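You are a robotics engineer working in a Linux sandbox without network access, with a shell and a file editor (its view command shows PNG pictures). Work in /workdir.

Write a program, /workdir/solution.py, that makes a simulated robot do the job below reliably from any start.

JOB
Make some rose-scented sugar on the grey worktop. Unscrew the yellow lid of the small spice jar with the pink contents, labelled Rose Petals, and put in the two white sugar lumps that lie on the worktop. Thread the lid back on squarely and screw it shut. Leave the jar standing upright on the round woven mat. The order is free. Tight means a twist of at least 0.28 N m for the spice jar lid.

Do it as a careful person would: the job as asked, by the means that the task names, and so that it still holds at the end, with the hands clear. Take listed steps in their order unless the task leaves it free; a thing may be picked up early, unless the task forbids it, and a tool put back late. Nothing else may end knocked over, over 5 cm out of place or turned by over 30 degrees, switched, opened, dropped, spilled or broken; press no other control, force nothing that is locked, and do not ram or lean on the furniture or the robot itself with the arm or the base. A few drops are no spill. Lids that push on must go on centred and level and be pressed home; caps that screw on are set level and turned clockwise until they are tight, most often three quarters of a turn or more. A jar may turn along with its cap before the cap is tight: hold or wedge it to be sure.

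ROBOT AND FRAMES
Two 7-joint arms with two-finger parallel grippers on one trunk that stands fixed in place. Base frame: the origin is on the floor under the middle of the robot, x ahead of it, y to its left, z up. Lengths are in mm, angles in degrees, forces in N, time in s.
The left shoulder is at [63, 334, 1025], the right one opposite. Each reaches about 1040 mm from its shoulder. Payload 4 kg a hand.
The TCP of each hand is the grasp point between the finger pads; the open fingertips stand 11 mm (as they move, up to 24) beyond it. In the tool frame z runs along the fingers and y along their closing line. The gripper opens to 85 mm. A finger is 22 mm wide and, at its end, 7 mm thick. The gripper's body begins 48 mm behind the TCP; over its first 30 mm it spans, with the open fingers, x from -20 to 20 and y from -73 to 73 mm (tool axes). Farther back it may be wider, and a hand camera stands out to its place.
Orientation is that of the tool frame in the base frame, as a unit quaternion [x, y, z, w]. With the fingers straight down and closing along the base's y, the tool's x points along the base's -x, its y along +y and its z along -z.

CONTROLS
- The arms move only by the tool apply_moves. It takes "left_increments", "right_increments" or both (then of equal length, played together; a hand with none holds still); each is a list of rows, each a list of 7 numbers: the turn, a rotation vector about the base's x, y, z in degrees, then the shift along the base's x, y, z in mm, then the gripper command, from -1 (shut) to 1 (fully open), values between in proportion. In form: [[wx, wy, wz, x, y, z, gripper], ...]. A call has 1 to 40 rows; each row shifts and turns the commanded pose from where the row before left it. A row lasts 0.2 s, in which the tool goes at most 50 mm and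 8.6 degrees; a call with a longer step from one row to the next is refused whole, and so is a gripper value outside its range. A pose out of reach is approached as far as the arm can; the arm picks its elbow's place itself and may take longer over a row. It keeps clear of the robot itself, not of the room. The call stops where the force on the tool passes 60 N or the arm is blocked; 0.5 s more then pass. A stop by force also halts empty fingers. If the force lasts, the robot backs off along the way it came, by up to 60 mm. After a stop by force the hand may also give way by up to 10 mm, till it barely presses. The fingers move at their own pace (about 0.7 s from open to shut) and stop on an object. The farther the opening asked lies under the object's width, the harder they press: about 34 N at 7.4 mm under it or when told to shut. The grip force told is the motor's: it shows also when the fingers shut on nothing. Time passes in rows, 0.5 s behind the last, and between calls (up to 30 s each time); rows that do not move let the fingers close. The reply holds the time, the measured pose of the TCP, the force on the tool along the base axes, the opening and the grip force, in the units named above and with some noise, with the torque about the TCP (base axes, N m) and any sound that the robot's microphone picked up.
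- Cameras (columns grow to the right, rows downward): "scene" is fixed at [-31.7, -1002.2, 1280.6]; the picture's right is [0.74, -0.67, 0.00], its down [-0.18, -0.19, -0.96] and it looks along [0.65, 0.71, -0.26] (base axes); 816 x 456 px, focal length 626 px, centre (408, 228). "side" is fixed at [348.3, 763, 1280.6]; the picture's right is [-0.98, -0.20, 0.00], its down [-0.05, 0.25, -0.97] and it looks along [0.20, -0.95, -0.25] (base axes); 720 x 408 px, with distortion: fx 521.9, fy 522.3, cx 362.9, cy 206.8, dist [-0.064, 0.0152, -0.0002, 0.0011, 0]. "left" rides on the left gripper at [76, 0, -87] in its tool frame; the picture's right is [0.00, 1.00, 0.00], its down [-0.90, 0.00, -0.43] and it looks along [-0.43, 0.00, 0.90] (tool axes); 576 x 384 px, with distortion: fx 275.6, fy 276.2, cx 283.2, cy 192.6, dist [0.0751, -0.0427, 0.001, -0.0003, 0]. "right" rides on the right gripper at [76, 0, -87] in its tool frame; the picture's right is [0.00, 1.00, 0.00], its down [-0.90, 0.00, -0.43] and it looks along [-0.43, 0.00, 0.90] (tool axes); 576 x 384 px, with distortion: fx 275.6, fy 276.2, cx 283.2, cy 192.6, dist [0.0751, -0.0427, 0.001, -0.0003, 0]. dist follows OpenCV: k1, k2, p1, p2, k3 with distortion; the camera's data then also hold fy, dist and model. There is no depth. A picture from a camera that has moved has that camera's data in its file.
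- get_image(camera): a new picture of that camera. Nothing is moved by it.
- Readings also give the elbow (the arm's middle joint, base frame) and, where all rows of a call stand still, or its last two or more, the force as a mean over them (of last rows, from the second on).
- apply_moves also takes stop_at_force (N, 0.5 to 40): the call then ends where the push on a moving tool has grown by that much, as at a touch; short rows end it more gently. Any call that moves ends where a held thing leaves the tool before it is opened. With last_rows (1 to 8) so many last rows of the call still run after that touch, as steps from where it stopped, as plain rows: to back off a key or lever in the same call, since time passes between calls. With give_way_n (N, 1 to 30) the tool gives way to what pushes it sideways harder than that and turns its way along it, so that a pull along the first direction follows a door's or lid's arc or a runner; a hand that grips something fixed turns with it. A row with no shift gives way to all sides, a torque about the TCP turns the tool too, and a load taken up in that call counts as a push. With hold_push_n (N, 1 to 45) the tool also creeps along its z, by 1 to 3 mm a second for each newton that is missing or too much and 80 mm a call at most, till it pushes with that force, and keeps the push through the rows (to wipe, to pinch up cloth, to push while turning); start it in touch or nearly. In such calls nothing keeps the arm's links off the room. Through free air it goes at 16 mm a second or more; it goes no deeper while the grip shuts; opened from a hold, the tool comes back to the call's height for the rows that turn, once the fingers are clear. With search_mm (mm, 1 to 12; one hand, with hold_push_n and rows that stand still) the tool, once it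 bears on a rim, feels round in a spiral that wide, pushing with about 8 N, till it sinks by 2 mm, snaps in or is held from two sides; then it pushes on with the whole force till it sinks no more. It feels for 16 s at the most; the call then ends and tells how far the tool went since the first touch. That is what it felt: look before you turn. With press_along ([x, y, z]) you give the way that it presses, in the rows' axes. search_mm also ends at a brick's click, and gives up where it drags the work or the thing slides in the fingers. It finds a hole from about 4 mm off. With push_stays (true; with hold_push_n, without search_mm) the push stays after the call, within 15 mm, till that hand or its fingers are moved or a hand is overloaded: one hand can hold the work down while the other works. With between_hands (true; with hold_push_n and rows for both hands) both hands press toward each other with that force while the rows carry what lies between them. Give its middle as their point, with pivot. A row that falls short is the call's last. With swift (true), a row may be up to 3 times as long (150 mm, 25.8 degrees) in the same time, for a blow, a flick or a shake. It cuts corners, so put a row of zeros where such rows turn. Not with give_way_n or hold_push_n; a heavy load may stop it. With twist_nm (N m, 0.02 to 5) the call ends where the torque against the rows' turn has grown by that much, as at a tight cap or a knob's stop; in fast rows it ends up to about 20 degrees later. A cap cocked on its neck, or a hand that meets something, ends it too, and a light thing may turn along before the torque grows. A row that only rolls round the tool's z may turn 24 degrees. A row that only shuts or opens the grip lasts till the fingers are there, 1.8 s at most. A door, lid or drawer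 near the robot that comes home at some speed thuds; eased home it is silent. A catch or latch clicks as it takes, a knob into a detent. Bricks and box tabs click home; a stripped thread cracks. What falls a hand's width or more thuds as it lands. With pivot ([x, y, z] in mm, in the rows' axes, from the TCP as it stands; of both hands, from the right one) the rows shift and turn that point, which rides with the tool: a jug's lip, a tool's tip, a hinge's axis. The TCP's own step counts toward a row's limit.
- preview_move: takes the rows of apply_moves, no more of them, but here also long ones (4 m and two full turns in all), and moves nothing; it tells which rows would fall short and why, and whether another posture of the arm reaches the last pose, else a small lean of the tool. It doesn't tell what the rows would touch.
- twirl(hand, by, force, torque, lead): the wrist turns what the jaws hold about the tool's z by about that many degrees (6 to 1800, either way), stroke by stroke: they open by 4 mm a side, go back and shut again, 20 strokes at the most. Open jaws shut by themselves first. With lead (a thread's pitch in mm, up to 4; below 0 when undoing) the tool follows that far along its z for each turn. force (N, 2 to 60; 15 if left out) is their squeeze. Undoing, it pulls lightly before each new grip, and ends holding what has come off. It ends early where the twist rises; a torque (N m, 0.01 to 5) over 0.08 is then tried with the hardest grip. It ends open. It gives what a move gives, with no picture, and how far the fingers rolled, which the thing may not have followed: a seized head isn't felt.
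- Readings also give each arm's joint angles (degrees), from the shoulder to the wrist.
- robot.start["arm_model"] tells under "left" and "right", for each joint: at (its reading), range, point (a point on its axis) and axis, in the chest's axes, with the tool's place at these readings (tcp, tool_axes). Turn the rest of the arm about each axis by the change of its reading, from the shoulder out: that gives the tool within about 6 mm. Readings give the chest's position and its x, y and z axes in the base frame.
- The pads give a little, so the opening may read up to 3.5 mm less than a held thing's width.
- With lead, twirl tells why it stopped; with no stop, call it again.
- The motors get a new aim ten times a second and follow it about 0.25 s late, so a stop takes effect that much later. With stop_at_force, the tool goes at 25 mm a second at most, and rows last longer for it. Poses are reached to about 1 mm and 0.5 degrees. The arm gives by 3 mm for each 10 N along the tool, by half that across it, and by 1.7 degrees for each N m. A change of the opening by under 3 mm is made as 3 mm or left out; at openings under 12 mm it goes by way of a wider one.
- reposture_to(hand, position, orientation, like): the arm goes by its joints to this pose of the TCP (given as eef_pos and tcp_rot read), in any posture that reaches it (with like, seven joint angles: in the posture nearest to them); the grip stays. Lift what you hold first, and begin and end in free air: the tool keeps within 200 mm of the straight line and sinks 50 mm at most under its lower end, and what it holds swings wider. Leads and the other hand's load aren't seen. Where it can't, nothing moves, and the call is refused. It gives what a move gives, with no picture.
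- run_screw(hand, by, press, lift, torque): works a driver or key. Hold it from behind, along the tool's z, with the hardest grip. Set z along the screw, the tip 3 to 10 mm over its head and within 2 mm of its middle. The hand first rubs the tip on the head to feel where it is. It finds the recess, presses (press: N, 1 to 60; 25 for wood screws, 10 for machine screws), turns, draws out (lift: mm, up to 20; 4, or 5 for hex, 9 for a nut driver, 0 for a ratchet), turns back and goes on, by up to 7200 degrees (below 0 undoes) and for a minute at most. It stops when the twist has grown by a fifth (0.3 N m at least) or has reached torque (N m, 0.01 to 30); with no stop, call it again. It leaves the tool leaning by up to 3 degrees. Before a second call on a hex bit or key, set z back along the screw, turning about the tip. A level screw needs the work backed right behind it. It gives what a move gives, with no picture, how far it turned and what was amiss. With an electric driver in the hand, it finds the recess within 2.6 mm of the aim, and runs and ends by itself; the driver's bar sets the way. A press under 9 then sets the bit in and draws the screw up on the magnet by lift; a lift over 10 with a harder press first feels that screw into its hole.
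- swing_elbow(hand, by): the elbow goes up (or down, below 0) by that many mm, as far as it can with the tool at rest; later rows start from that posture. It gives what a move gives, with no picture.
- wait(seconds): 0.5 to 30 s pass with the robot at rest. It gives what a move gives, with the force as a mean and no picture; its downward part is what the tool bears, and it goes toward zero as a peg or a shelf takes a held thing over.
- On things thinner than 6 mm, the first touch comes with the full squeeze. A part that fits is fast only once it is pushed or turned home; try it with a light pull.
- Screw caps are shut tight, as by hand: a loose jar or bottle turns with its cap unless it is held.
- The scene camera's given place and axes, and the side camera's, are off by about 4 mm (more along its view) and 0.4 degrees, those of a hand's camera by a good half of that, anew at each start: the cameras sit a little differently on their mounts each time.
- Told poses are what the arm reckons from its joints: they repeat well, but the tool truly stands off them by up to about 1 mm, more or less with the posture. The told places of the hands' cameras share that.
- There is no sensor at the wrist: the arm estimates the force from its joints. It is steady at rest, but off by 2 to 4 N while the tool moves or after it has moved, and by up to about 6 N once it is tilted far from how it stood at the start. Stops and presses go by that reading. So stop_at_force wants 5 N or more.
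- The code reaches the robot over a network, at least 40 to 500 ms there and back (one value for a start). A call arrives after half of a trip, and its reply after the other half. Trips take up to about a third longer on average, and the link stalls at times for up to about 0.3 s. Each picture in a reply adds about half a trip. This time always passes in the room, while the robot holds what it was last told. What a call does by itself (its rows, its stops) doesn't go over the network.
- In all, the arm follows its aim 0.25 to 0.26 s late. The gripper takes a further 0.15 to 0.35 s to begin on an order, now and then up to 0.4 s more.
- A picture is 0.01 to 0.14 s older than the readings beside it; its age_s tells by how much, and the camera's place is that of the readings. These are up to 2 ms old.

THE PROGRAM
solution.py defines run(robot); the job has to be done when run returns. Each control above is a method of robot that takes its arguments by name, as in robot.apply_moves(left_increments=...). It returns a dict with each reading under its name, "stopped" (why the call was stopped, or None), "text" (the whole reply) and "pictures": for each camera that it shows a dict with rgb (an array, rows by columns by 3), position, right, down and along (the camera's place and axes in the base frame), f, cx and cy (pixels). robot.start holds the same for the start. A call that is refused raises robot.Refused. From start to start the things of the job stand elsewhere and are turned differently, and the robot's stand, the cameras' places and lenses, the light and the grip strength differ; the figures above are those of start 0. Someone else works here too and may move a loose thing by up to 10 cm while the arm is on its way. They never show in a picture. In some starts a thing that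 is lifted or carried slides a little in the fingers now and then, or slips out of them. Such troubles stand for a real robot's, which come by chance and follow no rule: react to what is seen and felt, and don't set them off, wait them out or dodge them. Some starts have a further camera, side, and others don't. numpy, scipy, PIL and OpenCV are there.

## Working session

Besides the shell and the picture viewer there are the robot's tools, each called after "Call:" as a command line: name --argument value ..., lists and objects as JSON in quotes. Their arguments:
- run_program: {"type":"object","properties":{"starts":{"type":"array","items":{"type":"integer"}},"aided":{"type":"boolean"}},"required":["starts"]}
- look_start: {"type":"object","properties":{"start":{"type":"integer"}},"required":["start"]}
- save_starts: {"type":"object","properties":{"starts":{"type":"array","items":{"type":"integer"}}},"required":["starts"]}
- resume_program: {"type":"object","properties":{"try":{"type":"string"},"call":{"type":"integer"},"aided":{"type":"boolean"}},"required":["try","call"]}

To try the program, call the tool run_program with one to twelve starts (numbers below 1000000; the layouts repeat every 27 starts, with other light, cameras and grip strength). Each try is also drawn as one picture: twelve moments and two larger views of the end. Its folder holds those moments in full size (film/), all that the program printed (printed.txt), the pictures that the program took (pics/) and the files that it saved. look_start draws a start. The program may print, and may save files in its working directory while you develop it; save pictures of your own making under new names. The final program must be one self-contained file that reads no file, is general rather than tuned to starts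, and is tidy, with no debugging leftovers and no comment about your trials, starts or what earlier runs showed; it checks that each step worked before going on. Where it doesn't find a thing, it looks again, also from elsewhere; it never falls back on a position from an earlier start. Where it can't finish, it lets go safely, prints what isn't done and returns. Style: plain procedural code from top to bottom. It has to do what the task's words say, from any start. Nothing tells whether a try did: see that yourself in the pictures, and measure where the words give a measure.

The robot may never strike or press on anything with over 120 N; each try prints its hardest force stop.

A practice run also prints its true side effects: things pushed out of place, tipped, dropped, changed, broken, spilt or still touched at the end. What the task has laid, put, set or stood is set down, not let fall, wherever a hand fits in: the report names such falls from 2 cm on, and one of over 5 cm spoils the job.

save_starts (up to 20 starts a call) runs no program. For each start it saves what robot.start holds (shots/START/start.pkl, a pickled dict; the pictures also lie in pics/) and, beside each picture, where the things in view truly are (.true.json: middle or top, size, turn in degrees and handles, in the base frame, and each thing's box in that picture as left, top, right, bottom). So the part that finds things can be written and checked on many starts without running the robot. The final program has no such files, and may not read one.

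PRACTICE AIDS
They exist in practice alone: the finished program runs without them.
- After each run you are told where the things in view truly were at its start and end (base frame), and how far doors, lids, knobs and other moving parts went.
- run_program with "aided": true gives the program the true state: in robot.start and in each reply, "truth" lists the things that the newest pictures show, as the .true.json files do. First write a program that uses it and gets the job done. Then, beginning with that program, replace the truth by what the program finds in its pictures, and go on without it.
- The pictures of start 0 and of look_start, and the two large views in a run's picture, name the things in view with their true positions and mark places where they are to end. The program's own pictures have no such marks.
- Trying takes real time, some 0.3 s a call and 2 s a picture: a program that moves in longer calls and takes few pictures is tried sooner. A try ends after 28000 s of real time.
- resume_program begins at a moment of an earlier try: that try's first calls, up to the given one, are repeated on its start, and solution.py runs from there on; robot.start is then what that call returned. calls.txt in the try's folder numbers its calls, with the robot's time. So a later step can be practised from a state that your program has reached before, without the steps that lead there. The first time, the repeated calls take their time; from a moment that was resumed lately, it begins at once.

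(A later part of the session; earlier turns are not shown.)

```bash
cd /workdir; ls; ls dev | head -80; wc -l dev/main.py solution.py; diff dev/main.py dev/main_v020.py
```

```text
dev
pics
runs
shots
solution.py
start0
acc.py
base0.py
build.sh
cal.py
cal2.py
collect.py
cover.py
det.py
e.sh
ed.py
ev.py
fz.py
idx.py
inject.py
logsheet.py
m0.png
m1.png
m2.png
main.py
main_v012.py
main_v014.py
main_v017.py
main_v019.py
main_v020.py
mkinj.py
mont.py
moved.py
off.py
old_main.py
per.py
rep.py
rg.py
s.sh
sec.py
sheet.py
summ.py
summ2.py
summ3.py
t.png
t2.png
tfit.py
tly.py
tseat.py
util.py
v1.py
wrap.py
  1243 dev/main.py
  1364 solution.py
  2607 total
39c39
< CARRY_GAP, HIGH_GAP = 26.0, 118.0
---
> CARRY_GAP = 26.0
696,707d695
< def jar_way(start, goal):
<     """The places that the jar's foot passes: low, but at first over any things that hem it in."""
<     corners = low_way(start, goal)
<     if corners:
<         return [corner + CARRY_GAP * UP for corner in [start] + corners]
<     past = cheapest(apart(GRID, start) + 0.3 * apart(GRID, goal) + 10 * outside(SCENE["room"], 75))
<     corners = low_way(past, goal)
<     corners = [past] + corners if corners else [goal]
<     high = [corner + HIGH_GAP * UP for corner in (start, corners[0])]
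<     return high + [corner + CARRY_GAP * UP for corner in corners]
< 
< 
789c777,782
<     """Carry the jar to just above the goal; False if it leaves the fingers on the way."""
---
>     """Carry the jar to just above the goal: low where there is room, else over the top."""
>     corners = low_way(start, goal)
>     if corners is None:
>         way = [start + 118 * UP, goal + 118 * UP, goal + CARRY_GAP * UP]
>     else:
>         way = [corner + CARRY_GAP * UP for corner in [start] + corners]
791c784
<     for place in jar_way(start, goal):
---
>     for place in way:
```

Call:
run_program --starts '[2163,2162,2173,2183,2164,2182,2186,2169]' --aided true

```text
start 2163: the program ran to its end; ended at 360 s after 161 calls; force stops 0; side effects: none; picture: runs/022_start2163/film.png
truly, at the start (base frame, mm): spice jar middle [913.0, -533.0, 935.0], turned -36.0 degrees; woven table mat middle [601.0, 32.0, 894.0], turned 20.0 degrees; sugar lump middle [682.0, -345.0, 897.0], turned -143.0 degrees; sugar lump middle [711.0, 224.0, 897.0], turned -12.0 degrees; dishwasher program dial middle [408.0, 90.0, 772.0], turned to 0.0 degrees (shut 0.0, open 240.0); dishwasher power button middle [417.0, 150.0, 766.0], slid to -0.0 (shut 0.0, open 2.0)
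truly, at the end (base frame, mm): spice jar middle [577.0, 52.0, 943.0], turned 21.0 degrees; woven table mat middle [603.0, 35.0, 894.0], turned 19.0 degrees; sugar lump middle [575.0, 51.0, 909.0], turned -140.0 degrees; sugar lump middle [577.0, 52.0, 924.0], turned -118.0 degrees; hanging mug middle [887.0, 509.0, 1317.0], turned -90.0 degrees; spice jar lid middle [890.0, -383.0, 976.0], turned -81.0 degrees; coffee grinder speed dial middle [839.0, -740.0, 986.0], turned to 0.0 degrees (shut 0.0, open 120.0); hanging mug middle [887.0, 649.0, 1317.0], turned -90.0 degrees; spice jar middle [890.0, -383.0, 935.0], turned -81.0 degrees; cutlery drawer middle [628.0, -443.0, 708.0], slid to 0.0 (shut 0.0, open 368.0); coffee grinder middle [910.0, -740.0, 1045.0], turned -90.0 degrees
truly, parts that move: dishwasher program dial turns from 0 (shut) to 240 (open) degrees: 0 at the start, 0 to 0 on the way, 0 at the end; dishwasher power button slides from 0 (shut) to 2 (open) mm: -0 at the start, -0 to -0 on the way, -0 at the end; extractor switch turns from -8 (shut) to 8 (open) degrees: -8 at the start, -8 to -8 on the way, -8 at the end; coffee grinder speed dial turns from 0 (shut) to 120 (open) degrees: 0 at the start, 0 to 0 on the way, 0 at the end; cutlery drawer slides from 0 (shut) to 368 (open) mm: 0 at the start, 0 to 0 on the way, 0 at the end
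The job is done.
t=360

start 2162: the program ran to its end; ended at 369 s after 170 calls; force stops 0; side effects: none; picture: runs/022_start2162/film.png
truly, at the start (base frame, mm): spice jar middle [829.0, -362.0, 935.0], turned -161.0 degrees; woven table mat middle [592.0, -160.0, 894.0], turned -111.0 degrees; sugar lump middle [826.0, -261.0, 897.0], turned 174.0 degrees; sugar lump middle [648.0, 202.0, 897.0], turned 8.0 degrees; dishwasher start button middle [417.0, -190.0, 766.0], slid to -0.0 (shut 0.0, open 2.0)
truly, at the end (base frame, mm): spice jar middle [601.0, -158.0, 943.0], turned -147.0 degrees; woven table mat middle [593.0, -160.0, 894.0], turned -111.0 degrees; sugar lump middle [601.0, -157.0, 909.0], turned -167.0 degrees; sugar lump middle [601.0, -158.0, 924.0], turned -47.0 degrees; spice jar lid middle [601.0, -158.0, 984.0], turned 126.0 degrees; hanging mug middle [887.0, 509.0, 1317.0], turned -90.0 degrees; coffee grinder speed dial middle [839.0, -740.0, 986.0], turned to 0.0 degrees (shut 0.0, open 120.0); hanging mug middle [887.0, 649.0, 1317.0], turned -90.0 degrees; spice jar lid middle [943.0, -430.0, 976.0], turned -69.0 degrees; coffee grinder middle [910.0, -740.0, 1045.0], turned -90.0 degrees; spice jar lid middle [953.0, -580.0, 976.0], turned -81.0 degrees
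truly, parts that move: dishwasher start button slides from 0 (shut) to 2 (open) mm: -0 at the start, -0 to -0 on the way, -0 at the end; extractor switch turns from -8 (shut) to 8 (open) degrees: -8 at the start, -8 to -8 on the way, -8 at the end; dishwasher power button slides from 0 (shut) to 2 (open) mm: -0 at the start, -0 to -0 on the way, -0 at the end; dishwasher program dial turns from 0 (shut) to 240 (open) degrees: 0 at the start, 0 to 0 on the way, 0 at the end; coffee grinder speed dial turns from 0 (shut) to 120 (open) degrees: 0 at the start, 0 to 0 on the way, 0 at the end
The job is done.
t=369

start 2173: the program ran to its end; ended at 351 s after 165 calls; force stops 0; side effects: spice tipped; spice was pushed out of place; spice was dropped, not set down; spice/cap was dropped, not set down; picture: runs/022_start2173/film.png
truly, at the start (base frame, mm): spice jar middle [1003.0, -291.0, 935.0], turned -164.0 degrees; woven table mat middle [529.0, -149.0, 894.0], turned -1.0 degrees; sugar lump middle [613.0, -401.0, 897.0], turned -120.0 degrees; sugar lump middle [537.0, 31.0, 897.0], turned 124.0 degrees; dishwasher program dial middle [408.0, 90.0, 772.0], turned to 0.0 degrees (shut 0.0, open 240.0); dishwasher power button middle [417.0, 150.0, 766.0], slid to -0.0 (shut 0.0, open 2.0)
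truly, at the end (base frame, mm): spice jar middle [530.0, -148.0, 943.0], turned -150.0 degrees; woven table mat middle [531.0, -150.0, 894.0], turned -1.0 degrees; sugar lump middle [529.0, -148.0, 909.0], turned -75.0 degrees; sugar lump middle [529.0, -148.0, 924.0], turned 107.0 degrees; spice jar lid middle [530.0, -148.0, 984.0], turned 117.0 degrees; spice jar lid middle [890.0, -441.0, 976.0], turned -81.0 degrees; spice jar lid middle [802.0, -281.0, 915.0], turned -89.0 degrees; spice jar middle [890.0, -441.0, 935.0], turned -81.0 degrees; spice jar middle [843.0, -280.0, 915.0], turned -89.0 degrees; cutlery drawer middle [628.0, -443.0, 708.0], slid to 0.0 (shut 0.0, open 368.0)
truly, parts that move: dishwasher program dial turns from 0 (shut) to 240 (open) degrees: 0 at the start, 0 to 0 on the way, 0 at the end; dishwasher power button slides from 0 (shut) to 2 (open) mm: -0 at the start, -0 to -0 on the way, -0 at the end; extractor switch turns from -8 (shut) to 8 (open) degrees: -8 at the start, -8 to -8 on the way, -8 at the end; dishwasher start button slides from 0 (shut) to 2 (open) mm: -0 at the start, -0 to -0 on the way, -0 at the end; cutlery drawer slides from 0 (shut) to 368 (open) mm: 0 at the start, 0 to 0 on the way, 0 at the end; coffee grinder speed dial turns from 0 (shut) to 120 (open) degrees: 0 at the start, 0 to 0 on the way, 0 at the end
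The job is done.
t=351

start 2183: the program ran to its end; ended at 432 s after 202 calls; force stops 0; side effects: spice was dropped, not set down; spice/cap was dropped, not set down; picture: runs/022_start2183/film.png
truly, at the start (base frame, mm): spice jar middle [958.0, -261.0, 935.0], turned 116.0 degrees; woven table mat middle [644.0, 117.0, 894.0], turned 151.0 degrees; sugar lump middle [759.0, -142.0, 897.0], turned 153.0 degrees; sugar lump middle [455.0, -130.0, 897.0], turned 102.0 degrees; dishwasher program dial middle [408.0, 90.0, 772.0], turned to 0.0 degrees (shut 0.0, open 240.0); dishwasher power button middle [417.0, 150.0, 766.0], slid to -0.0 (shut 0.0, open 2.0); dishwasher start button middle [417.0, -190.0, 766.0], slid to -0.0 (shut 0.0, open 2.0)
truly, at the end (base frame, mm): spice jar middle [613.0, 126.0, 943.0], turned -136.0 degrees; woven table mat middle [644.0, 121.0, 894.0], turned 152.0 degrees; sugar lump middle [614.0, 125.0, 909.0], turned 127.0 degrees; sugar lump middle [617.0, 121.0, 924.0], turned 161.0 degrees; spice jar lid middle [890.0, -449.0, 976.0], turned -81.0 degrees; coffee grinder speed dial middle [839.0, -740.0, 986.0], turned to 0.0 degrees (shut 0.0, open 120.0); spice jar middle [890.0, -449.0, 935.0], turned -81.0 degrees; spice jar lid middle [613.0, 126.0, 984.0], turned 135.0 degrees; spice jar lid middle [880.0, -299.0, 976.0], turned -69.0 degrees; cutlery drawer middle [628.0, -443.0, 708.0], slid to 0.0 (shut 0.0, open 368.0)
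truly, parts that move: dishwasher program dial turns from 0 (shut) to 240 (open) degrees: 0 at the start, 0 to 0 on the way, 0 at the end; dishwasher power button slides from 0 (shut) to 2 (open) mm: -0 at the start, -0 to -0 on the way, -0 at the end; dishwasher start button slides from 0 (shut) to 2 (open) mm: -0 at the start, -0 to -0 on the way, -0 at the end; extractor switch turns from -8 (shut) to 8 (open) degrees: -8 at the start, -8 to -8 on the way, -8 at the end; cutlery drawer slides from 0 (shut) to 368 (open) mm: 0 at the start, 0 to 0 on the way, 0 at the end; coffee grinder speed dial turns from 0 (shut) to 120 (open) degrees: 0 at the start, 0 to 0 on the way, 0 at the end
The job is done.
t=432

start 2164: the program ran to its end; ended at 87 s after 44 calls; force stops 0; side effects: spice tipped; tissues was pushed out of place; picture: runs/022_start2164/film.png
truly, at the start (base frame, mm): spice jar middle [973.0, -412.0, 935.0], turned 178.0 degrees; woven table mat middle [625.0, -230.0, 894.0], turned -90.0 degrees; sugar lump middle [431.0, -220.0, 897.0], turned 164.0 degrees; sugar lump middle [615.0, 106.0, 897.0], turned 175.0 degrees; dishwasher program dial middle [408.0, 40.0, 772.0], turned to 0.0 degrees (shut 0.0, open 240.0); dishwasher power button middle [417.0, 100.0, 766.0], slid to -0.0 (shut 0.0, open 2.0); dishwasher start button middle [417.0, -240.0, 766.0], slid to -0.0 (shut 0.0, open 2.0)
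truly, at the end (base frame, mm): spice jar middle [875.0, -305.0, 918.0], turned -174.0 degrees; woven table mat middle [625.0, -230.0, 894.0], turned -90.0 degrees; sugar lump middle [431.0, -220.0, 897.0], turned 164.0 degrees; sugar lump middle [615.0, 106.0, 897.0], turned 175.0 degrees; spice jar lid middle [815.0, -480.0, 976.0], turned -69.0 degrees; spice jar middle [815.0, -480.0, 935.0], turned -69.0 degrees; spice jar lid middle [825.0, -630.0, 976.0], turned -81.0 degrees; spice jar middle [825.0, -630.0, 935.0], turned -81.0 degrees; hanging mug middle [887.0, 459.0, 1317.0], turned -90.0 degrees; hanging mug middle [887.0, 599.0, 1317.0], turned -90.0 degrees; coffee grinder speed dial middle [839.0, -790.0, 986.0], turned to 0.0 degrees (shut 0.0, open 120.0)
truly, parts that move: dishwasher program dial turns from 0 (shut) to 240 (open) degrees: 0 at the start, 0 to 0 on the way, 0 at the end; dishwasher power button slides from 0 (shut) to 2 (open) mm: -0 at the start, -0 to -0 on the way, -0 at the end; dishwasher start button slides from 0 (shut) to 2 (open) mm: -0 at the start, -0 to -0 on the way, -0 at the end; extractor switch turns from -8 (shut) to 8 (open) degrees: -8 at the start, -8 to -8 on the way, -8 at the end; coffee grinder speed dial turns from 0 (shut) to 120 (open) degrees: 0 at the start, 0 to 0 on the way, 0 at the end
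Stopped: the jar has rolled out of reach.
Not done: open the jar; put both lumps in; screw the lid tight; leave the jar on the mat.
t=87

start 2182: the program ran to its end; ended at 384 s after 164 calls; force stops 0; side effects: spice was dropped, not set down; spice/cap was dropped, not set down; picture: runs/022_start2182/film.png
truly, at the start (base frame, mm): spice jar middle [956.0, -413.0, 935.0], turned -5.0 degrees; woven table mat middle [690.0, -221.0, 894.0], turned -90.0 degrees; sugar lump middle [531.0, -437.0, 897.0], turned -92.0 degrees; sugar lump middle [750.0, -7.0, 897.0], turned 67.0 degrees; dishwasher program dial middle [408.0, 90.0, 772.0], turned to 0.0 degrees (shut 0.0, open 240.0); dishwasher power button middle [417.0, 150.0, 766.0], slid to -0.0 (shut 0.0, open 2.0)
truly, at the end (base frame, mm): spice jar middle [654.0, -229.0, 943.0], turned 2.0 degrees; woven table mat middle [690.0, -222.0, 894.0], turned -90.0 degrees; sugar lump middle [653.0, -229.0, 909.0], turned -94.0 degrees; sugar lump middle [647.0, -232.0, 924.0], turned -9.0 degrees; spice jar lid middle [654.0, -229.0, 984.0], turned -89.0 degrees; spice jar lid middle [880.0, -471.0, 976.0], turned -69.0 degrees; spice jar middle [880.0, -471.0, 935.0], turned -69.0 degrees; spice jar lid middle [890.0, -621.0, 976.0], turned -81.0 degrees; coffee grinder speed dial middle [839.0, -740.0, 986.0], turned to 0.0 degrees (shut 0.0, open 120.0); spice jar middle [890.0, -621.0, 935.0], turned -81.0 degrees; cutlery drawer middle [628.0, -443.0, 708.0], slid to 0.0 (shut 0.0, open 368.0)
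truly, parts that move: dishwasher program dial turns from 0 (shut) to 240 (open) degrees: 0 at the start, 0 to 0 on the way, 0 at the end; dishwasher power button slides from 0 (shut) to 2 (open) mm: -0 at the start, -0 to -0 on the way, -0 at the end; extractor switch turns from -8 (shut) to 8 (open) degrees: -8 at the start, -8 to -8 on the way, -8 at the end; coffee grinder speed dial turns from 0 (shut) to 120 (open) degrees: 0 at the start, 0 to 0 on the way, 0 at the end; cutlery drawer slides from 0 (shut) to 368 (open) mm: 0 at the start, 0 to 0 on the way, 0 at the end
The job is done.
t=384

start 2186: the program ran to its end; ended at 363 s after 181 calls; force stops 0; side effects: spice/cap on the floor; picture: runs/022_start2186/film.png
truly, at the start (base frame, mm): spice jar middle [801.0, -624.0, 935.0], turned 173.0 degrees; woven table mat middle [606.0, -103.0, 894.0], turned 6.0 degrees; sugar lump middle [624.0, -297.0, 897.0], turned -170.0 degrees; sugar lump middle [587.0, 51.0, 897.0], turned -76.0 degrees; dishwasher program dial middle [408.0, 90.0, 772.0], turned to 0.0 degrees (shut 0.0, open 240.0); dishwasher start button middle [417.0, -190.0, 766.0], slid to -0.0 (shut 0.0, open 2.0)
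truly, at the end (base frame, mm): spice jar middle [587.0, -112.0, 943.0], turned -143.0 degrees; woven table mat middle [607.0, -103.0, 894.0], turned 6.0 degrees; sugar lump middle [590.0, -116.0, 910.0], turned 165.0 degrees; sugar lump middle [594.0, -106.0, 926.0], turned -61.0 degrees; spice jar lid middle [890.0, -509.0, 976.0], turned -81.0 degrees; spice jar lid middle [880.0, -359.0, 976.0], turned -69.0 degrees; spice jar middle [890.0, -509.0, 935.0], turned -81.0 degrees; coffee grinder speed dial middle [839.0, -740.0, 986.0], turned to 0.0 degrees (shut 0.0, open 120.0); spice jar middle [880.0, -359.0, 935.0], turned -69.0 degrees; coffee grinder middle [910.0, -740.0, 1045.0], turned -90.0 degrees
truly, parts that move: dishwasher program dial turns from 0 (shut) to 240 (open) degrees: 0 at the start, 0 to 0 on the way, 0 at the end; dishwasher start button slides from 0 (shut) to 2 (open) mm: -0 at the start, -0 to -0 on the way, -0 at the end; extractor switch turns from -8 (shut) to 8 (open) degrees: -8 at the start, -8 to -8 on the way, -8 at the end; coffee grinder speed dial turns from 0 (shut) to 120 (open) degrees: 0 at the start, 0 to 0 on the way, 0 at the end; air fryer temperature dial turns from 0 (shut) to 270 (open) degrees: 0 at the start, 0 to 0 on the way, 0 at the end; cutlery drawer slides from 0 (shut) to 368 (open) mm: 0 at the start, 0 to 0 on the way, 0 at the end; air fryer basket slides from 0 (shut) to 195 (open) mm: 0 at the start, 0 to 0 on the way, 0 at the end; dishwasher power button slides from 0 (shut) to 2 (open) mm: -0 at the start, -0 to -0 on the way, -0 at the end
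Stopped: the lid is nowhere to be seen.
Not done: put both lumps in; screw the lid tight; leave the jar on the mat.
t=363

start 2169: the program ran to its end; ended at 99 s after 47 calls; force stops 0; side effects: spice tipped; spice was pushed out of place; picture: runs/022_start2169/film.png
truly, at the start (base frame, mm): spice jar middle [941.0, -538.0, 935.0], turned 162.0 degrees; woven table mat middle [627.0, 29.0, 894.0], turned 13.0 degrees; sugar lump middle [575.0, -134.0, 897.0], turned -118.0 degrees; sugar lump middle [620.0, 225.0, 897.0], turned 176.0 degrees; dishwasher start button middle [417.0, -190.0, 766.0], slid to -0.0 (shut 0.0, open 2.0)
truly, at the end (base frame, mm): spice jar middle [994.0, -456.0, 914.0], turned -51.0 degrees; woven table mat middle [627.0, 29.0, 894.0], turned 13.0 degrees; sugar lump middle [575.0, -134.0, 897.0], turned -118.0 degrees; sugar lump middle [620.0, 225.0, 897.0], turned 176.0 degrees; coffee grinder speed dial middle [839.0, -740.0, 986.0], turned to 0.0 degrees (shut 0.0, open 120.0); cutlery drawer middle [628.0, -443.0, 708.0], slid to 0.0 (shut 0.0, open 368.0)
truly, parts that move: dishwasher start button slides from 0 (shut) to 2 (open) mm: -0 at the start, -0 to -0 on the way, -0 at the end; extractor switch turns from -8 (shut) to 8 (open) degrees: -8 at the start, -8 to -8 on the way, -8 at the end; dishwasher power button slides from 0 (shut) to 2 (open) mm: -0 at the start, -0 to -0 on the way, -0 at the end; dishwasher program dial turns from 0 (shut) to 240 (open) degrees: 0 at the start, 0 to 0 on the way, 0 at the end; coffee grinder speed dial turns from 0 (shut) to 120 (open) degrees: 0 at the start, 0 to 0 on the way, 0 at the end; cutlery drawer slides from 0 (shut) to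 368 (open) mm: 0 at the start, 0 to 0 on the way, 0 at the end
Stopped: the jar has rolled out of reach.
Not done: open the jar; put both lumps in; screw the lid tight; leave the jar on the mat.
t=99
```

```bash
cd /workdir/dev; python ev.py 022 2>&1 | cut -c1-260 | head -70
```

```text
022_start2162 survey <<movemat/60/75>> carryR carryR holdL gripR unscrewR layR <<liddrop/0.5/0>> [#46 'thud'] pick dropR pick dropL survey readyR layR liesR !S F holdL gripR seatR !S screwR survey | The job is done. t=369 
022_start2163 survey <<movemat/-20/-95>> carryR carryR holdR gripL unscrewL layL pick dropR pick dropL survey readyL holdR gripL seatL !S screwL survey | The job is done. t=360 
022_start2164 survey carryR <<jardrop/0.3>> [#24 'thud'] F search stand !S | : the jar has rolled out of reach. Not done: open the jar; put both lumps in; screw the lid tight; leave the jar on the mat. t=87 
022_start2169 survey carryR <<tip/0.15/60>> F search stand | : the jar has rolled out of reach. Not done: open the jar; put both lumps in; screw the lid tight; leave the jar on the mat. t=99 
022_start2173 survey carryR <<jardrop/0.05>> [#21 'thud'] F carryR holdL gripR unscrewR layR pick dropR pick dropR survey readyR holdL gripR seatR screwR survey | The job is done. t=351 
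022_start2182 survey carryR <<jardrop/0.5>> [#21 'thud'] F carryR holdL gripR unscrewR layR pick dropR [#82 'thud'] pick dropR survey readyR holdL gripR seatR !S screwR survey | The job is done. t=384 
022_start2183 survey carryR <<jardrop/1>> [#21 'thud'] F search stand turnR carryR turnR carryR carryR holdR gripL unscrewL layL pick dropR pick dropL survey readyL holdR gripL seatL !S screwL survey | The job is done. t=432 
022_start2186 survey carryR holdL gripR unscrewR layR pick dropR <<lumpdrop/0.95>> F pick dropR survey readyR holdL gripR seatR <<seatdrop/0.3>> [#136 'thud'] [#137 'thud] F layR readyR searchL | Stopped: the lid is nowhere to be seen. Not done: put both lumps
```

View /workdir/runs/022_start2169/film.png

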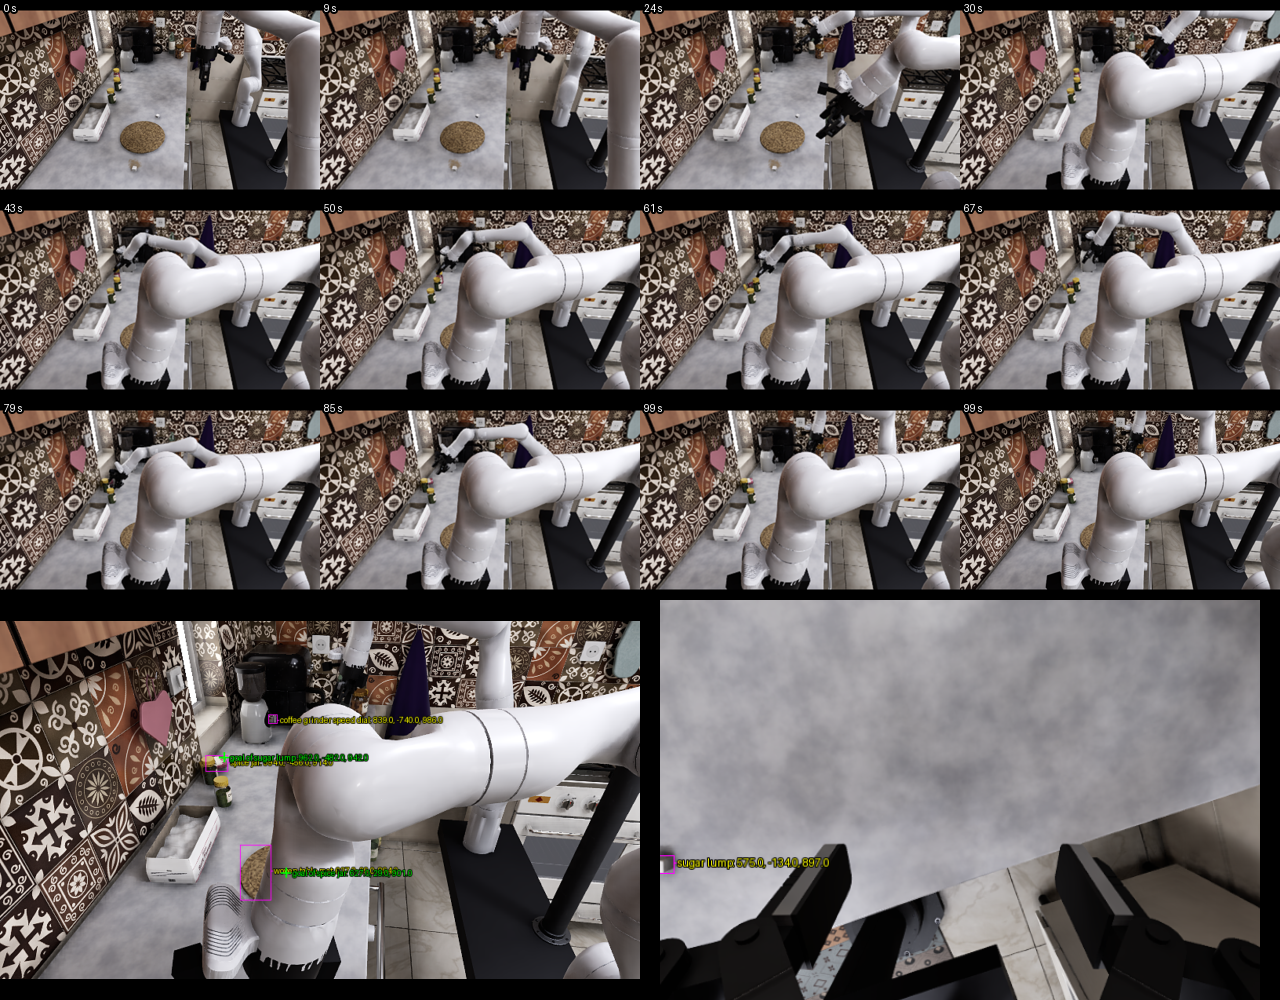

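```bash
cd /workdir/dev; grep -n '^def \|^# ' main.py | cut -c1-110
```

```text
15:# Sizes of the worktop and the things on it (mm).
25:# The yellow walls of each thing: radius (below 0 for an inner wall), top, height.
32:# The robot. Poses are those of the left hand; the right one mirrors them.
58:# ---------------------------------------------------------------- geometry
60:def heading(degrees):
65:def apart(a, b):
70:def direction(start, goal):
75:def wrapped(degrees):
79:def bearing(hand, place):
83:def rotation_of(pose):
88:def aim(place, ahead, yaw, tilt, bank=0):
94:def backed(pose, by):
98:def shifted(pose, by):
102:def raised(pose, by):
106:def mirrored(hand, x, y, z, yaw, tilt):
111:def in_reach(hand, pose):
115:def within_reach(hand, pose):
122:def most_upright(hand, place, ahead, least_tilt=0):
131:def nearest_hand(place):
135:def grounded(place):
141:def read_map(name, places):
146:# ---------------------------------------------------------------- moving
148:def command(control, **arguments):
153:def reading(hand, name):
157:def tcp(hand):
161:def pose_of(hand):
167:def tilt_of(hand):
171:def shift_by(hand, shift, turn=(0, 0, 0), opening=None, speed=240, **options):
187:def way_to(hand, pose):
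192:def move(hand, pose, **options):
198:def creep(hand, pose):
207:def lift(hand, height=CLEAR_HEIGHT):
214:def unwind(hand):
221:def reposture(hand, pose):
232:def swing(hand, pose):
238:def travel(hand, pose, opening=OPEN):
248:def rest_pose(hand):
257:def rest(hand):
262:def set_fingers(hand, opening):
266:def is_free(hand):
270:def holds(hand, width):
274:def let_go(hand, opening):
282:def lower(hand, gap):
289:# ---------------------------------------------------------------- pictures
291:def project(camera, places):
305:def sample(image, pixels):
309:def seen_at(camera, layer, places):
315:def patch(middle, reach, height):
321:def ring_mask(outer, inner=-1):
327:def mean_within(image, outer, inner=-1):
332:def peaks(score, least):
340:def fit_outline(camera, layer, points, outward, span, slack=0.0):
360:def mount_of(hand, picture):
370:def calibrate(mount, rgb):
383:def colour_layers(rgb):
409:def look(hand):
423:# ---------------------------------------------------------------- finding things
425:def foot_of(camera, point, height):
431:def fit_yellow(camera, kind, place, span):
444:def pink_share(camera, jar):
451:def lies_low(camera, lid):
458:def find_yellow(camera, kind, expected, reach=180):
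478:def find_lying_jar(camera):
493:def find_mat(cameras):
503:def fit_lump(camera, place):
515:def find_lumps(camera, middle, reach):
535:def distinct_lumps(lumps, least):
544:def overviews(hands):
556:def middle_of(camera):
560:def search(kind, hand):
574:def distance_from(blocked):
580:def map_room(cameras):
591:def survey(lump_count):
611:def home_in(hand, kind, pose_for, opening=OPEN):
628:# ---------------------------------------------------------------- planning
630:def outside(values, low, high=np.inf):
634:def cheapest(cost):
638:def strain(twister, places):
645:def small_things():
650:def mat_cost(places):
654:def jar_cost(places):
662:def work_cost(places):
667:def choose_twister():
671:def spare_spot(hand, things):
684:def low_way(start, goal):
696:def jar_way(start, goal):
708:def crowding(pose, jar_stands=True):
716:def lump_grip(place, yaw, tilt):
721:def over_mouth(hand, tilt, gap):
726:def plan_lump_grip(place, lump_yaw):
745:def plan_lid_grip(hand, lid):
755:def lying_grip(place, yaw, tilt, bank):
759:def plan_lying_grip(place, lid_yaw):
775:# ---------------------------------------------------------------- carrying the jar
777:def jar_grip(hand, jar, tilt):
782:def jar_tilt(hand, jar):
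788:def carry_jar(hand, start, goal, grip_at):
801:def turn_lying_jar(hand, place, pose, stands):
820:def stand_jar_up(place):
847:def bring_jar(cost_of):
877:def ready_jar():
884:# ---------------------------------------------------------------- opening and shutting
886:def side_grip(hand, jar):
892:def lid_grip(hand, lid):
896:def hold_jar(hand):
909:def grip_lid(hand, kind):
925:def unscrew(hand):
935:def lay_lid_aside(hand, tilt=0):
947:def open_jar():
961:def seat_lid(hand):
988:def twist_between(twister):
1000:def screw_tight(hand):
1015:def lies_upside_down(hand, lid):
1026:def way_to_meet(hand, roll):
1034:def turn_lid_over(giver):
1052:def ready_lid(twister):
1075:def shut_jar():
1096:# ---------------------------------------------------------------- the sugar
1098:def lump_near(hand, expected, reach):
1106:def pick_lump(place):
1136:def mouth_is_clear(hand, pose):
1144:def release_in_mouth(hand, tilt):
1153:def drop_lump(hand, tilt):
1184:def add_lumps():
1200:# ---------------------------------------------------------------- the job
1202:def leave_on_mat():
1211:def clear_hands():
1221:def run(robot):
```

```bash
cd /workdir/dev; sed -n 655,900p main.py
```

```text
    """How badly places suit the jar, which wants flat and free ground near the mat's middle."""
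    off = apart(places, SCENE["mat"])
    cost = 0.1 * off + outside(off, 0, 35) + 3 * outside(read_map("room", places), 80)
    cost += 1000 * ((off > MAT_RADIUS - 45) & (off < MAT_RADIUS + 45))
    return cost + sum(3 * outside(apart(places, thing), 115) for thing in small_things())


def work_cost(places):
    """How badly places suit both hands to work on the jar."""
    return jar_cost(places) + np.minimum(strain("left", places), strain("right", places))


def choose_twister():
    return min(SHOULDERS, key=lambda hand: strain(hand, SCENE["jar"]))


def spare_spot(hand, things):
    """A free place for the hand to lay something, clear of the things and the holding hand."""
    jar, twister = SCENE["jar"], choose_twister()
    holding_hand = jar - 150 * heading(bearing(OTHER[hand], jar))
    cost = 0.2 * apart(GRID, jar) + 3 * outside(apart(GRID, SHOULDERS[hand]), 400, 610)
    cost += 3 * outside(apart(GRID, SHOULDERS[twister]), 0, 800)
    cost += 3 * outside(SCENE["room"], 80) + 5 * outside(apart(GRID, SCENE["mat"]), MAT_RADIUS + 50)
    cost += 3 * outside(apart(GRID, jar), 150) + 2 * outside(apart(GRID, holding_hand), 220)
    for thing in things:
        cost += 3 * outside(apart(GRID, thing), 85)
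    return cheapest(cost)


def low_way(start, goal):
    """The corners of a way on which the jar passes beside all tall things, or None."""
    detours = [start + length * heading(yaw) for length in (80, 160) for yaw in range(0, 360, 20)]
    detours.sort(key=lambda via: apart(start, via) + apart(via, goal))
    for corners in [[goal]] + [[via, goal] for via in detours]:
        line = np.vstack([np.linspace(a, b, 60) for a, b in zip([start] + corners, corners)])
        room = read_map("room", line)
        if np.all(room > np.minimum(JAR_RADIUS + 22, room[0] - 3 + 0.3 * apart(line, start))):
            return corners
    return None


def jar_way(start, goal):
    """The places that the jar's foot passes: low, but at first over any things that hem it in."""
    corners = low_way(start, goal)
    if corners:
        return [corner + CARRY_GAP * UP for corner in [start] + corners]
    past = cheapest(apart(GRID, start) + 0.3 * apart(GRID, goal) + 10 * outside(SCENE["room"], 75))
    corners = low_way(past, goal)
    corners = [past] + corners if corners else [goal]
    high = [corner + HIGH_GAP * UP for corner in (start, corners[0])]
    return high + [corner + CARRY_GAP * UP for corner in corners]


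def crowding(pose, jar_stands=True):
    """How far the hand at this pose would reach into the jar or other tall things."""
    corners = pose[:3] + rotation_of(pose).apply(HAND_CORNERS)
    corners = corners[corners[:, 2] < WORKTOP + 105]
    into_jar = outside(apart(corners, SCENE["jar"]), JAR_RADIUS + 12).max()
    return outside(read_map("headroom", corners), 5).max() + 3 * jar_stands * into_jar


def lump_grip(place, yaw, tilt):
    """The pose in which the fingertips hold the upper part of a lump."""
    return aim(place + 10.5 * UP, 20, yaw, tilt)


def over_mouth(hand, tilt, gap):
    """The pose that holds a lump upright, so far above the jar's rim."""
    return lump_grip(SCENE["jar"] + (RIM_HEIGHT + gap) * UP, bearing(hand, SCENE["jar"]), tilt)


def plan_lump_grip(place, lump_yaw):
    """The hand and pose that take a lump by two faces and can also hold it over the jar.

    Faces by which this lump could not be taken before count as the worse choice.
    """
    plans = []
    missed = np.array([pose[3] for pose in SCENE["missed grips"] if apart(pose, place) < 30])
    for hand in SHOULDERS:
        straight = bearing(hand, place)
        for turn in (lump_yaw - straight + 45) % 90 - 45 + np.array([-90, 0, 90]):
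            cost = 0.15 * abs(turn) + 0.01 * apart(place, SHOULDERS[hand])
            cost += 40 * np.sum(np.cos(np.radians(missed - straight - turn)) ** 2)
            for tilt in range(0, 50, 3):
                pose = lump_grip(place, straight + turn, tilt)
                if in_reach(hand, backed(pose, 45)) and in_reach(hand, over_mouth(hand, tilt, 45)):
                    plans.append((cost + tilt + crowding(pose), hand, pose))
    return min(plans, key=lambda plan: plan[0])[1:] if plans else (None, None)


def plan_lid_grip(hand, lid):
    """The pose in which the hand can take a loose lid wherever it lies, or None."""
    plans = []
    for turn, tilt in itertools.product(range(-135, 136, 15), range(0, 43, 6)):
        pose = lump_grip(lid + 0.02 * tilt * UP, bearing(hand, lid) + turn, tilt)
        if in_reach(hand, backed(pose, 45)):
            plans.append((tilt + 0.15 * abs(turn) + crowding(pose), pose))
    return min(plans, key=lambda plan: plan[0])[1] if plans else None


def lying_grip(place, yaw, tilt, bank):
    return aim(place + JAR_RADIUS * UP, 16, yaw, tilt, bank)


def plan_lying_grip(place, lid_yaw):
    """The hand and pose that take a lying jar by its waist, and whether they can stand it up."""
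    plans = []
    for hand, yaw, tilt, bank in itertools.product(SHOULDERS, (lid_yaw, lid_yaw + 180),
                                                   range(-40, 41, 10), range(-24, 25, 12)):
        pose = lying_grip(place, yaw, tilt, bank)
        turn = abs(wrapped(yaw - bearing(hand, place)))
        stands = yaw == lid_yaw and tilt <= -20
        if turn < 150 - tilt and in_reach(hand, raised(pose, CARRY_GAP + 15)):
            cost = abs(tilt) + abs(bank) + 0.1 * turn - 60 * stands + 3 * crowding(pose, False)
            plans.append((cost, hand, pose, stands))
    if not plans:
        raise RuntimeError("the jar has rolled out of reach")
    return min(plans, key=lambda plan: plan[0])[1:]


# ---------------------------------------------------------------- carrying the jar

def jar_grip(hand, jar, tilt):
    """The pose that holds the jar by its lid or its neck."""
    return aim(jar + (SHUT_HEIGHT - 6) * UP, 15, bearing(hand, jar), tilt)


def jar_tilt(hand, jar):
    """How far the hand must lean to reach the jar and keep off what stands behind it."""
    least_tilt = np.interp(apart(jar, SHOULDERS[hand]), [600, 800], [0, 35])
    return most_upright(hand, jar + (SHUT_HEIGHT + 25) * UP, 50, least_tilt)[4]


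def carry_jar(hand, start, goal, grip_at):
    """Carry the jar to just above the goal; False if it leaves the fingers on the way."""
    width = reading(hand, "width")
    for place in jar_way(start, goal):
        pose = within_reach(hand, grip_at(place))
        arrived = move(hand, pose, speed=150)
        if not holds(hand, width):
            return False
        if not arrived and not move(hand, pose, speed=100):
            raise RuntimeError("the arm cannot carry the jar any farther")
    return holds(hand, width)


def turn_lying_jar(hand, place, pose, stands):
    """Carry the gripped jar to a free spot, and stand it there or lay it ready for that."""
    out_of_reach = outside(apart(GRID, SHOULDERS[hand]), 470, 620 if stands else 560)
    spot = cheapest(jar_cost(GRID) + 10 * out_of_reach)
    turn, tilt, bank = wrapped(pose[3] - bearing(hand, place)), pose[4], pose[5]
    if not carry_jar(hand, place, spot, lambda at: lying_grip(
            at + 10 * UP, bearing(hand, at) + turn, tilt, bank)):
        return
    waist = spot + (WAIST_HEIGHT + CARRY_GAP) * UP
    steps = [(turn / 2, tilt), (0, tilt)]
    if stands:
        steps = [(turn / 2, 0), (0, 20), (-50 * SIDE[hand], 30), (-50 * SIDE[hand], tilt + 90)]
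    for turn, tilt in steps:
        move(hand, within_reach(hand, aim(waist, 16, bearing(hand, spot) + turn, tilt)), speed=150)
        if not holds(hand, 2 * JAR_RADIUS):
            return
    lower(hand, waist[2] - spot[2] - (WAIST_HEIGHT - 8 if stands else JAR_RADIUS))


def stand_jar_up(place):
    """Set the shut jar, which lies about there, on its foot again; returns where it stands."""
    hand = nearest_hand(place)
    for _ in range(10):
        rest(OTHER[hand])
        travel(hand, within_reach(hand, most_upright(hand, place + 40 * UP, 190, 20)))
        camera = look(hand)
        standing, lying = find_yellow(camera, "shut jar", place, 300), find_lying_jar(camera)
        if standing is not None or lying is None:
            return place if standing is None else standing
        moved, place = apart(lying[0], place) > 25, lying[0]
        best_hand, pose, stands = plan_lying_grip(*lying)
        if moved or best_hand != hand:
            hand = best_hand
            continue
        if move(hand, within_reach(hand, backed(pose, 150)), opening=66):
            move(hand, within_reach(hand, backed(pose, 45)), speed=150)
            creep(hand, pose)
            set_fingers(hand, 0)
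            if holds(hand, 2 * JAR_RADIUS):
                turn_lying_jar(hand, place, pose, stands)
                place = grounded(backed(pose_of(hand), -16))
            let_go(hand, 66)
        swing(hand, rest_pose(hand))
    raise RuntimeError("the fallen jar could not be stood up")


def bring_jar(cost_of):
    """Stand the jar where the cost is about lowest, following the mat if that is moved."""
    kind = SCENE["jar kind"]
    width = 2 * (LID_RADIUS if kind == "shut jar" else NECK_RADIUS)
    for _ in range(10):
        hand = nearest_hand(SCENE["jar"])
        place = home_in(hand, kind, lambda at: most_upright(hand, at + 110 * UP, 140, 36))
        goal = cheapest(cost_of(GRID))
        if apart(place, goal) < 14 or cost_of(place) < cost_of(goal) + 16:
            return
        tilt = max(jar_tilt(hand, place), jar_tilt(hand, goal))
        grip_at = functools.partial(jar_grip, hand, tilt=tilt)
        place = home_in(hand, kind, lambda at: raised(backed(grip_at(at), 40), 12), 64)
        if creep(hand, grip_at(place)):
            set_fingers(hand, 0)
        for _ in range(3):
            if not (holds(hand, width) and carry_jar(hand, place, goal, grip_at)):
                break
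            mat = find_mat([look(hand)])
            if mat is None or apart(mat, SCENE["mat"]) < 15:
                break
            SCENE["mat"] = mat
            place, goal = goal, cheapest(cost_of(GRID))
        SCENE["jar"] = grounded(backed(pose_of(hand), -15))
        if holds(hand, width):
            lower(hand, CARRY_GAP)
        let_go(hand, 64)
    raise RuntimeError("the jar could not be carried to its place")


def ready_jar():
    """See that the jar stands within reach of both hands; returns the one that is to twist."""
    if strain(choose_twister(), SCENE["jar"]) > 120:
        bring_jar(work_cost)
    return choose_twister()


# ---------------------------------------------------------------- opening and shutting

def side_grip(hand, jar):
    """The pose that holds the jar's body and leaves room for the other hand above it."""
    yaw = bearing(hand, jar)
    return aim(jar + 54 * UP - 8 * heading(yaw), 0, yaw, 76)


def lid_grip(hand, lid):
    return aim(lid + LID_HEIGHT * UP, 10, bearing(hand, lid), 0)


def hold_jar(hand):
    """Hold the jar's body from the side; False if it has been moved or the grip misses."""
    expected = SCENE["jar"]
    jar = home_in(hand, SCENE["jar kind"], lambda at: raised(backed(side_grip(hand, at), 50), 75))
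    if apart(jar, expected) > 25:
```

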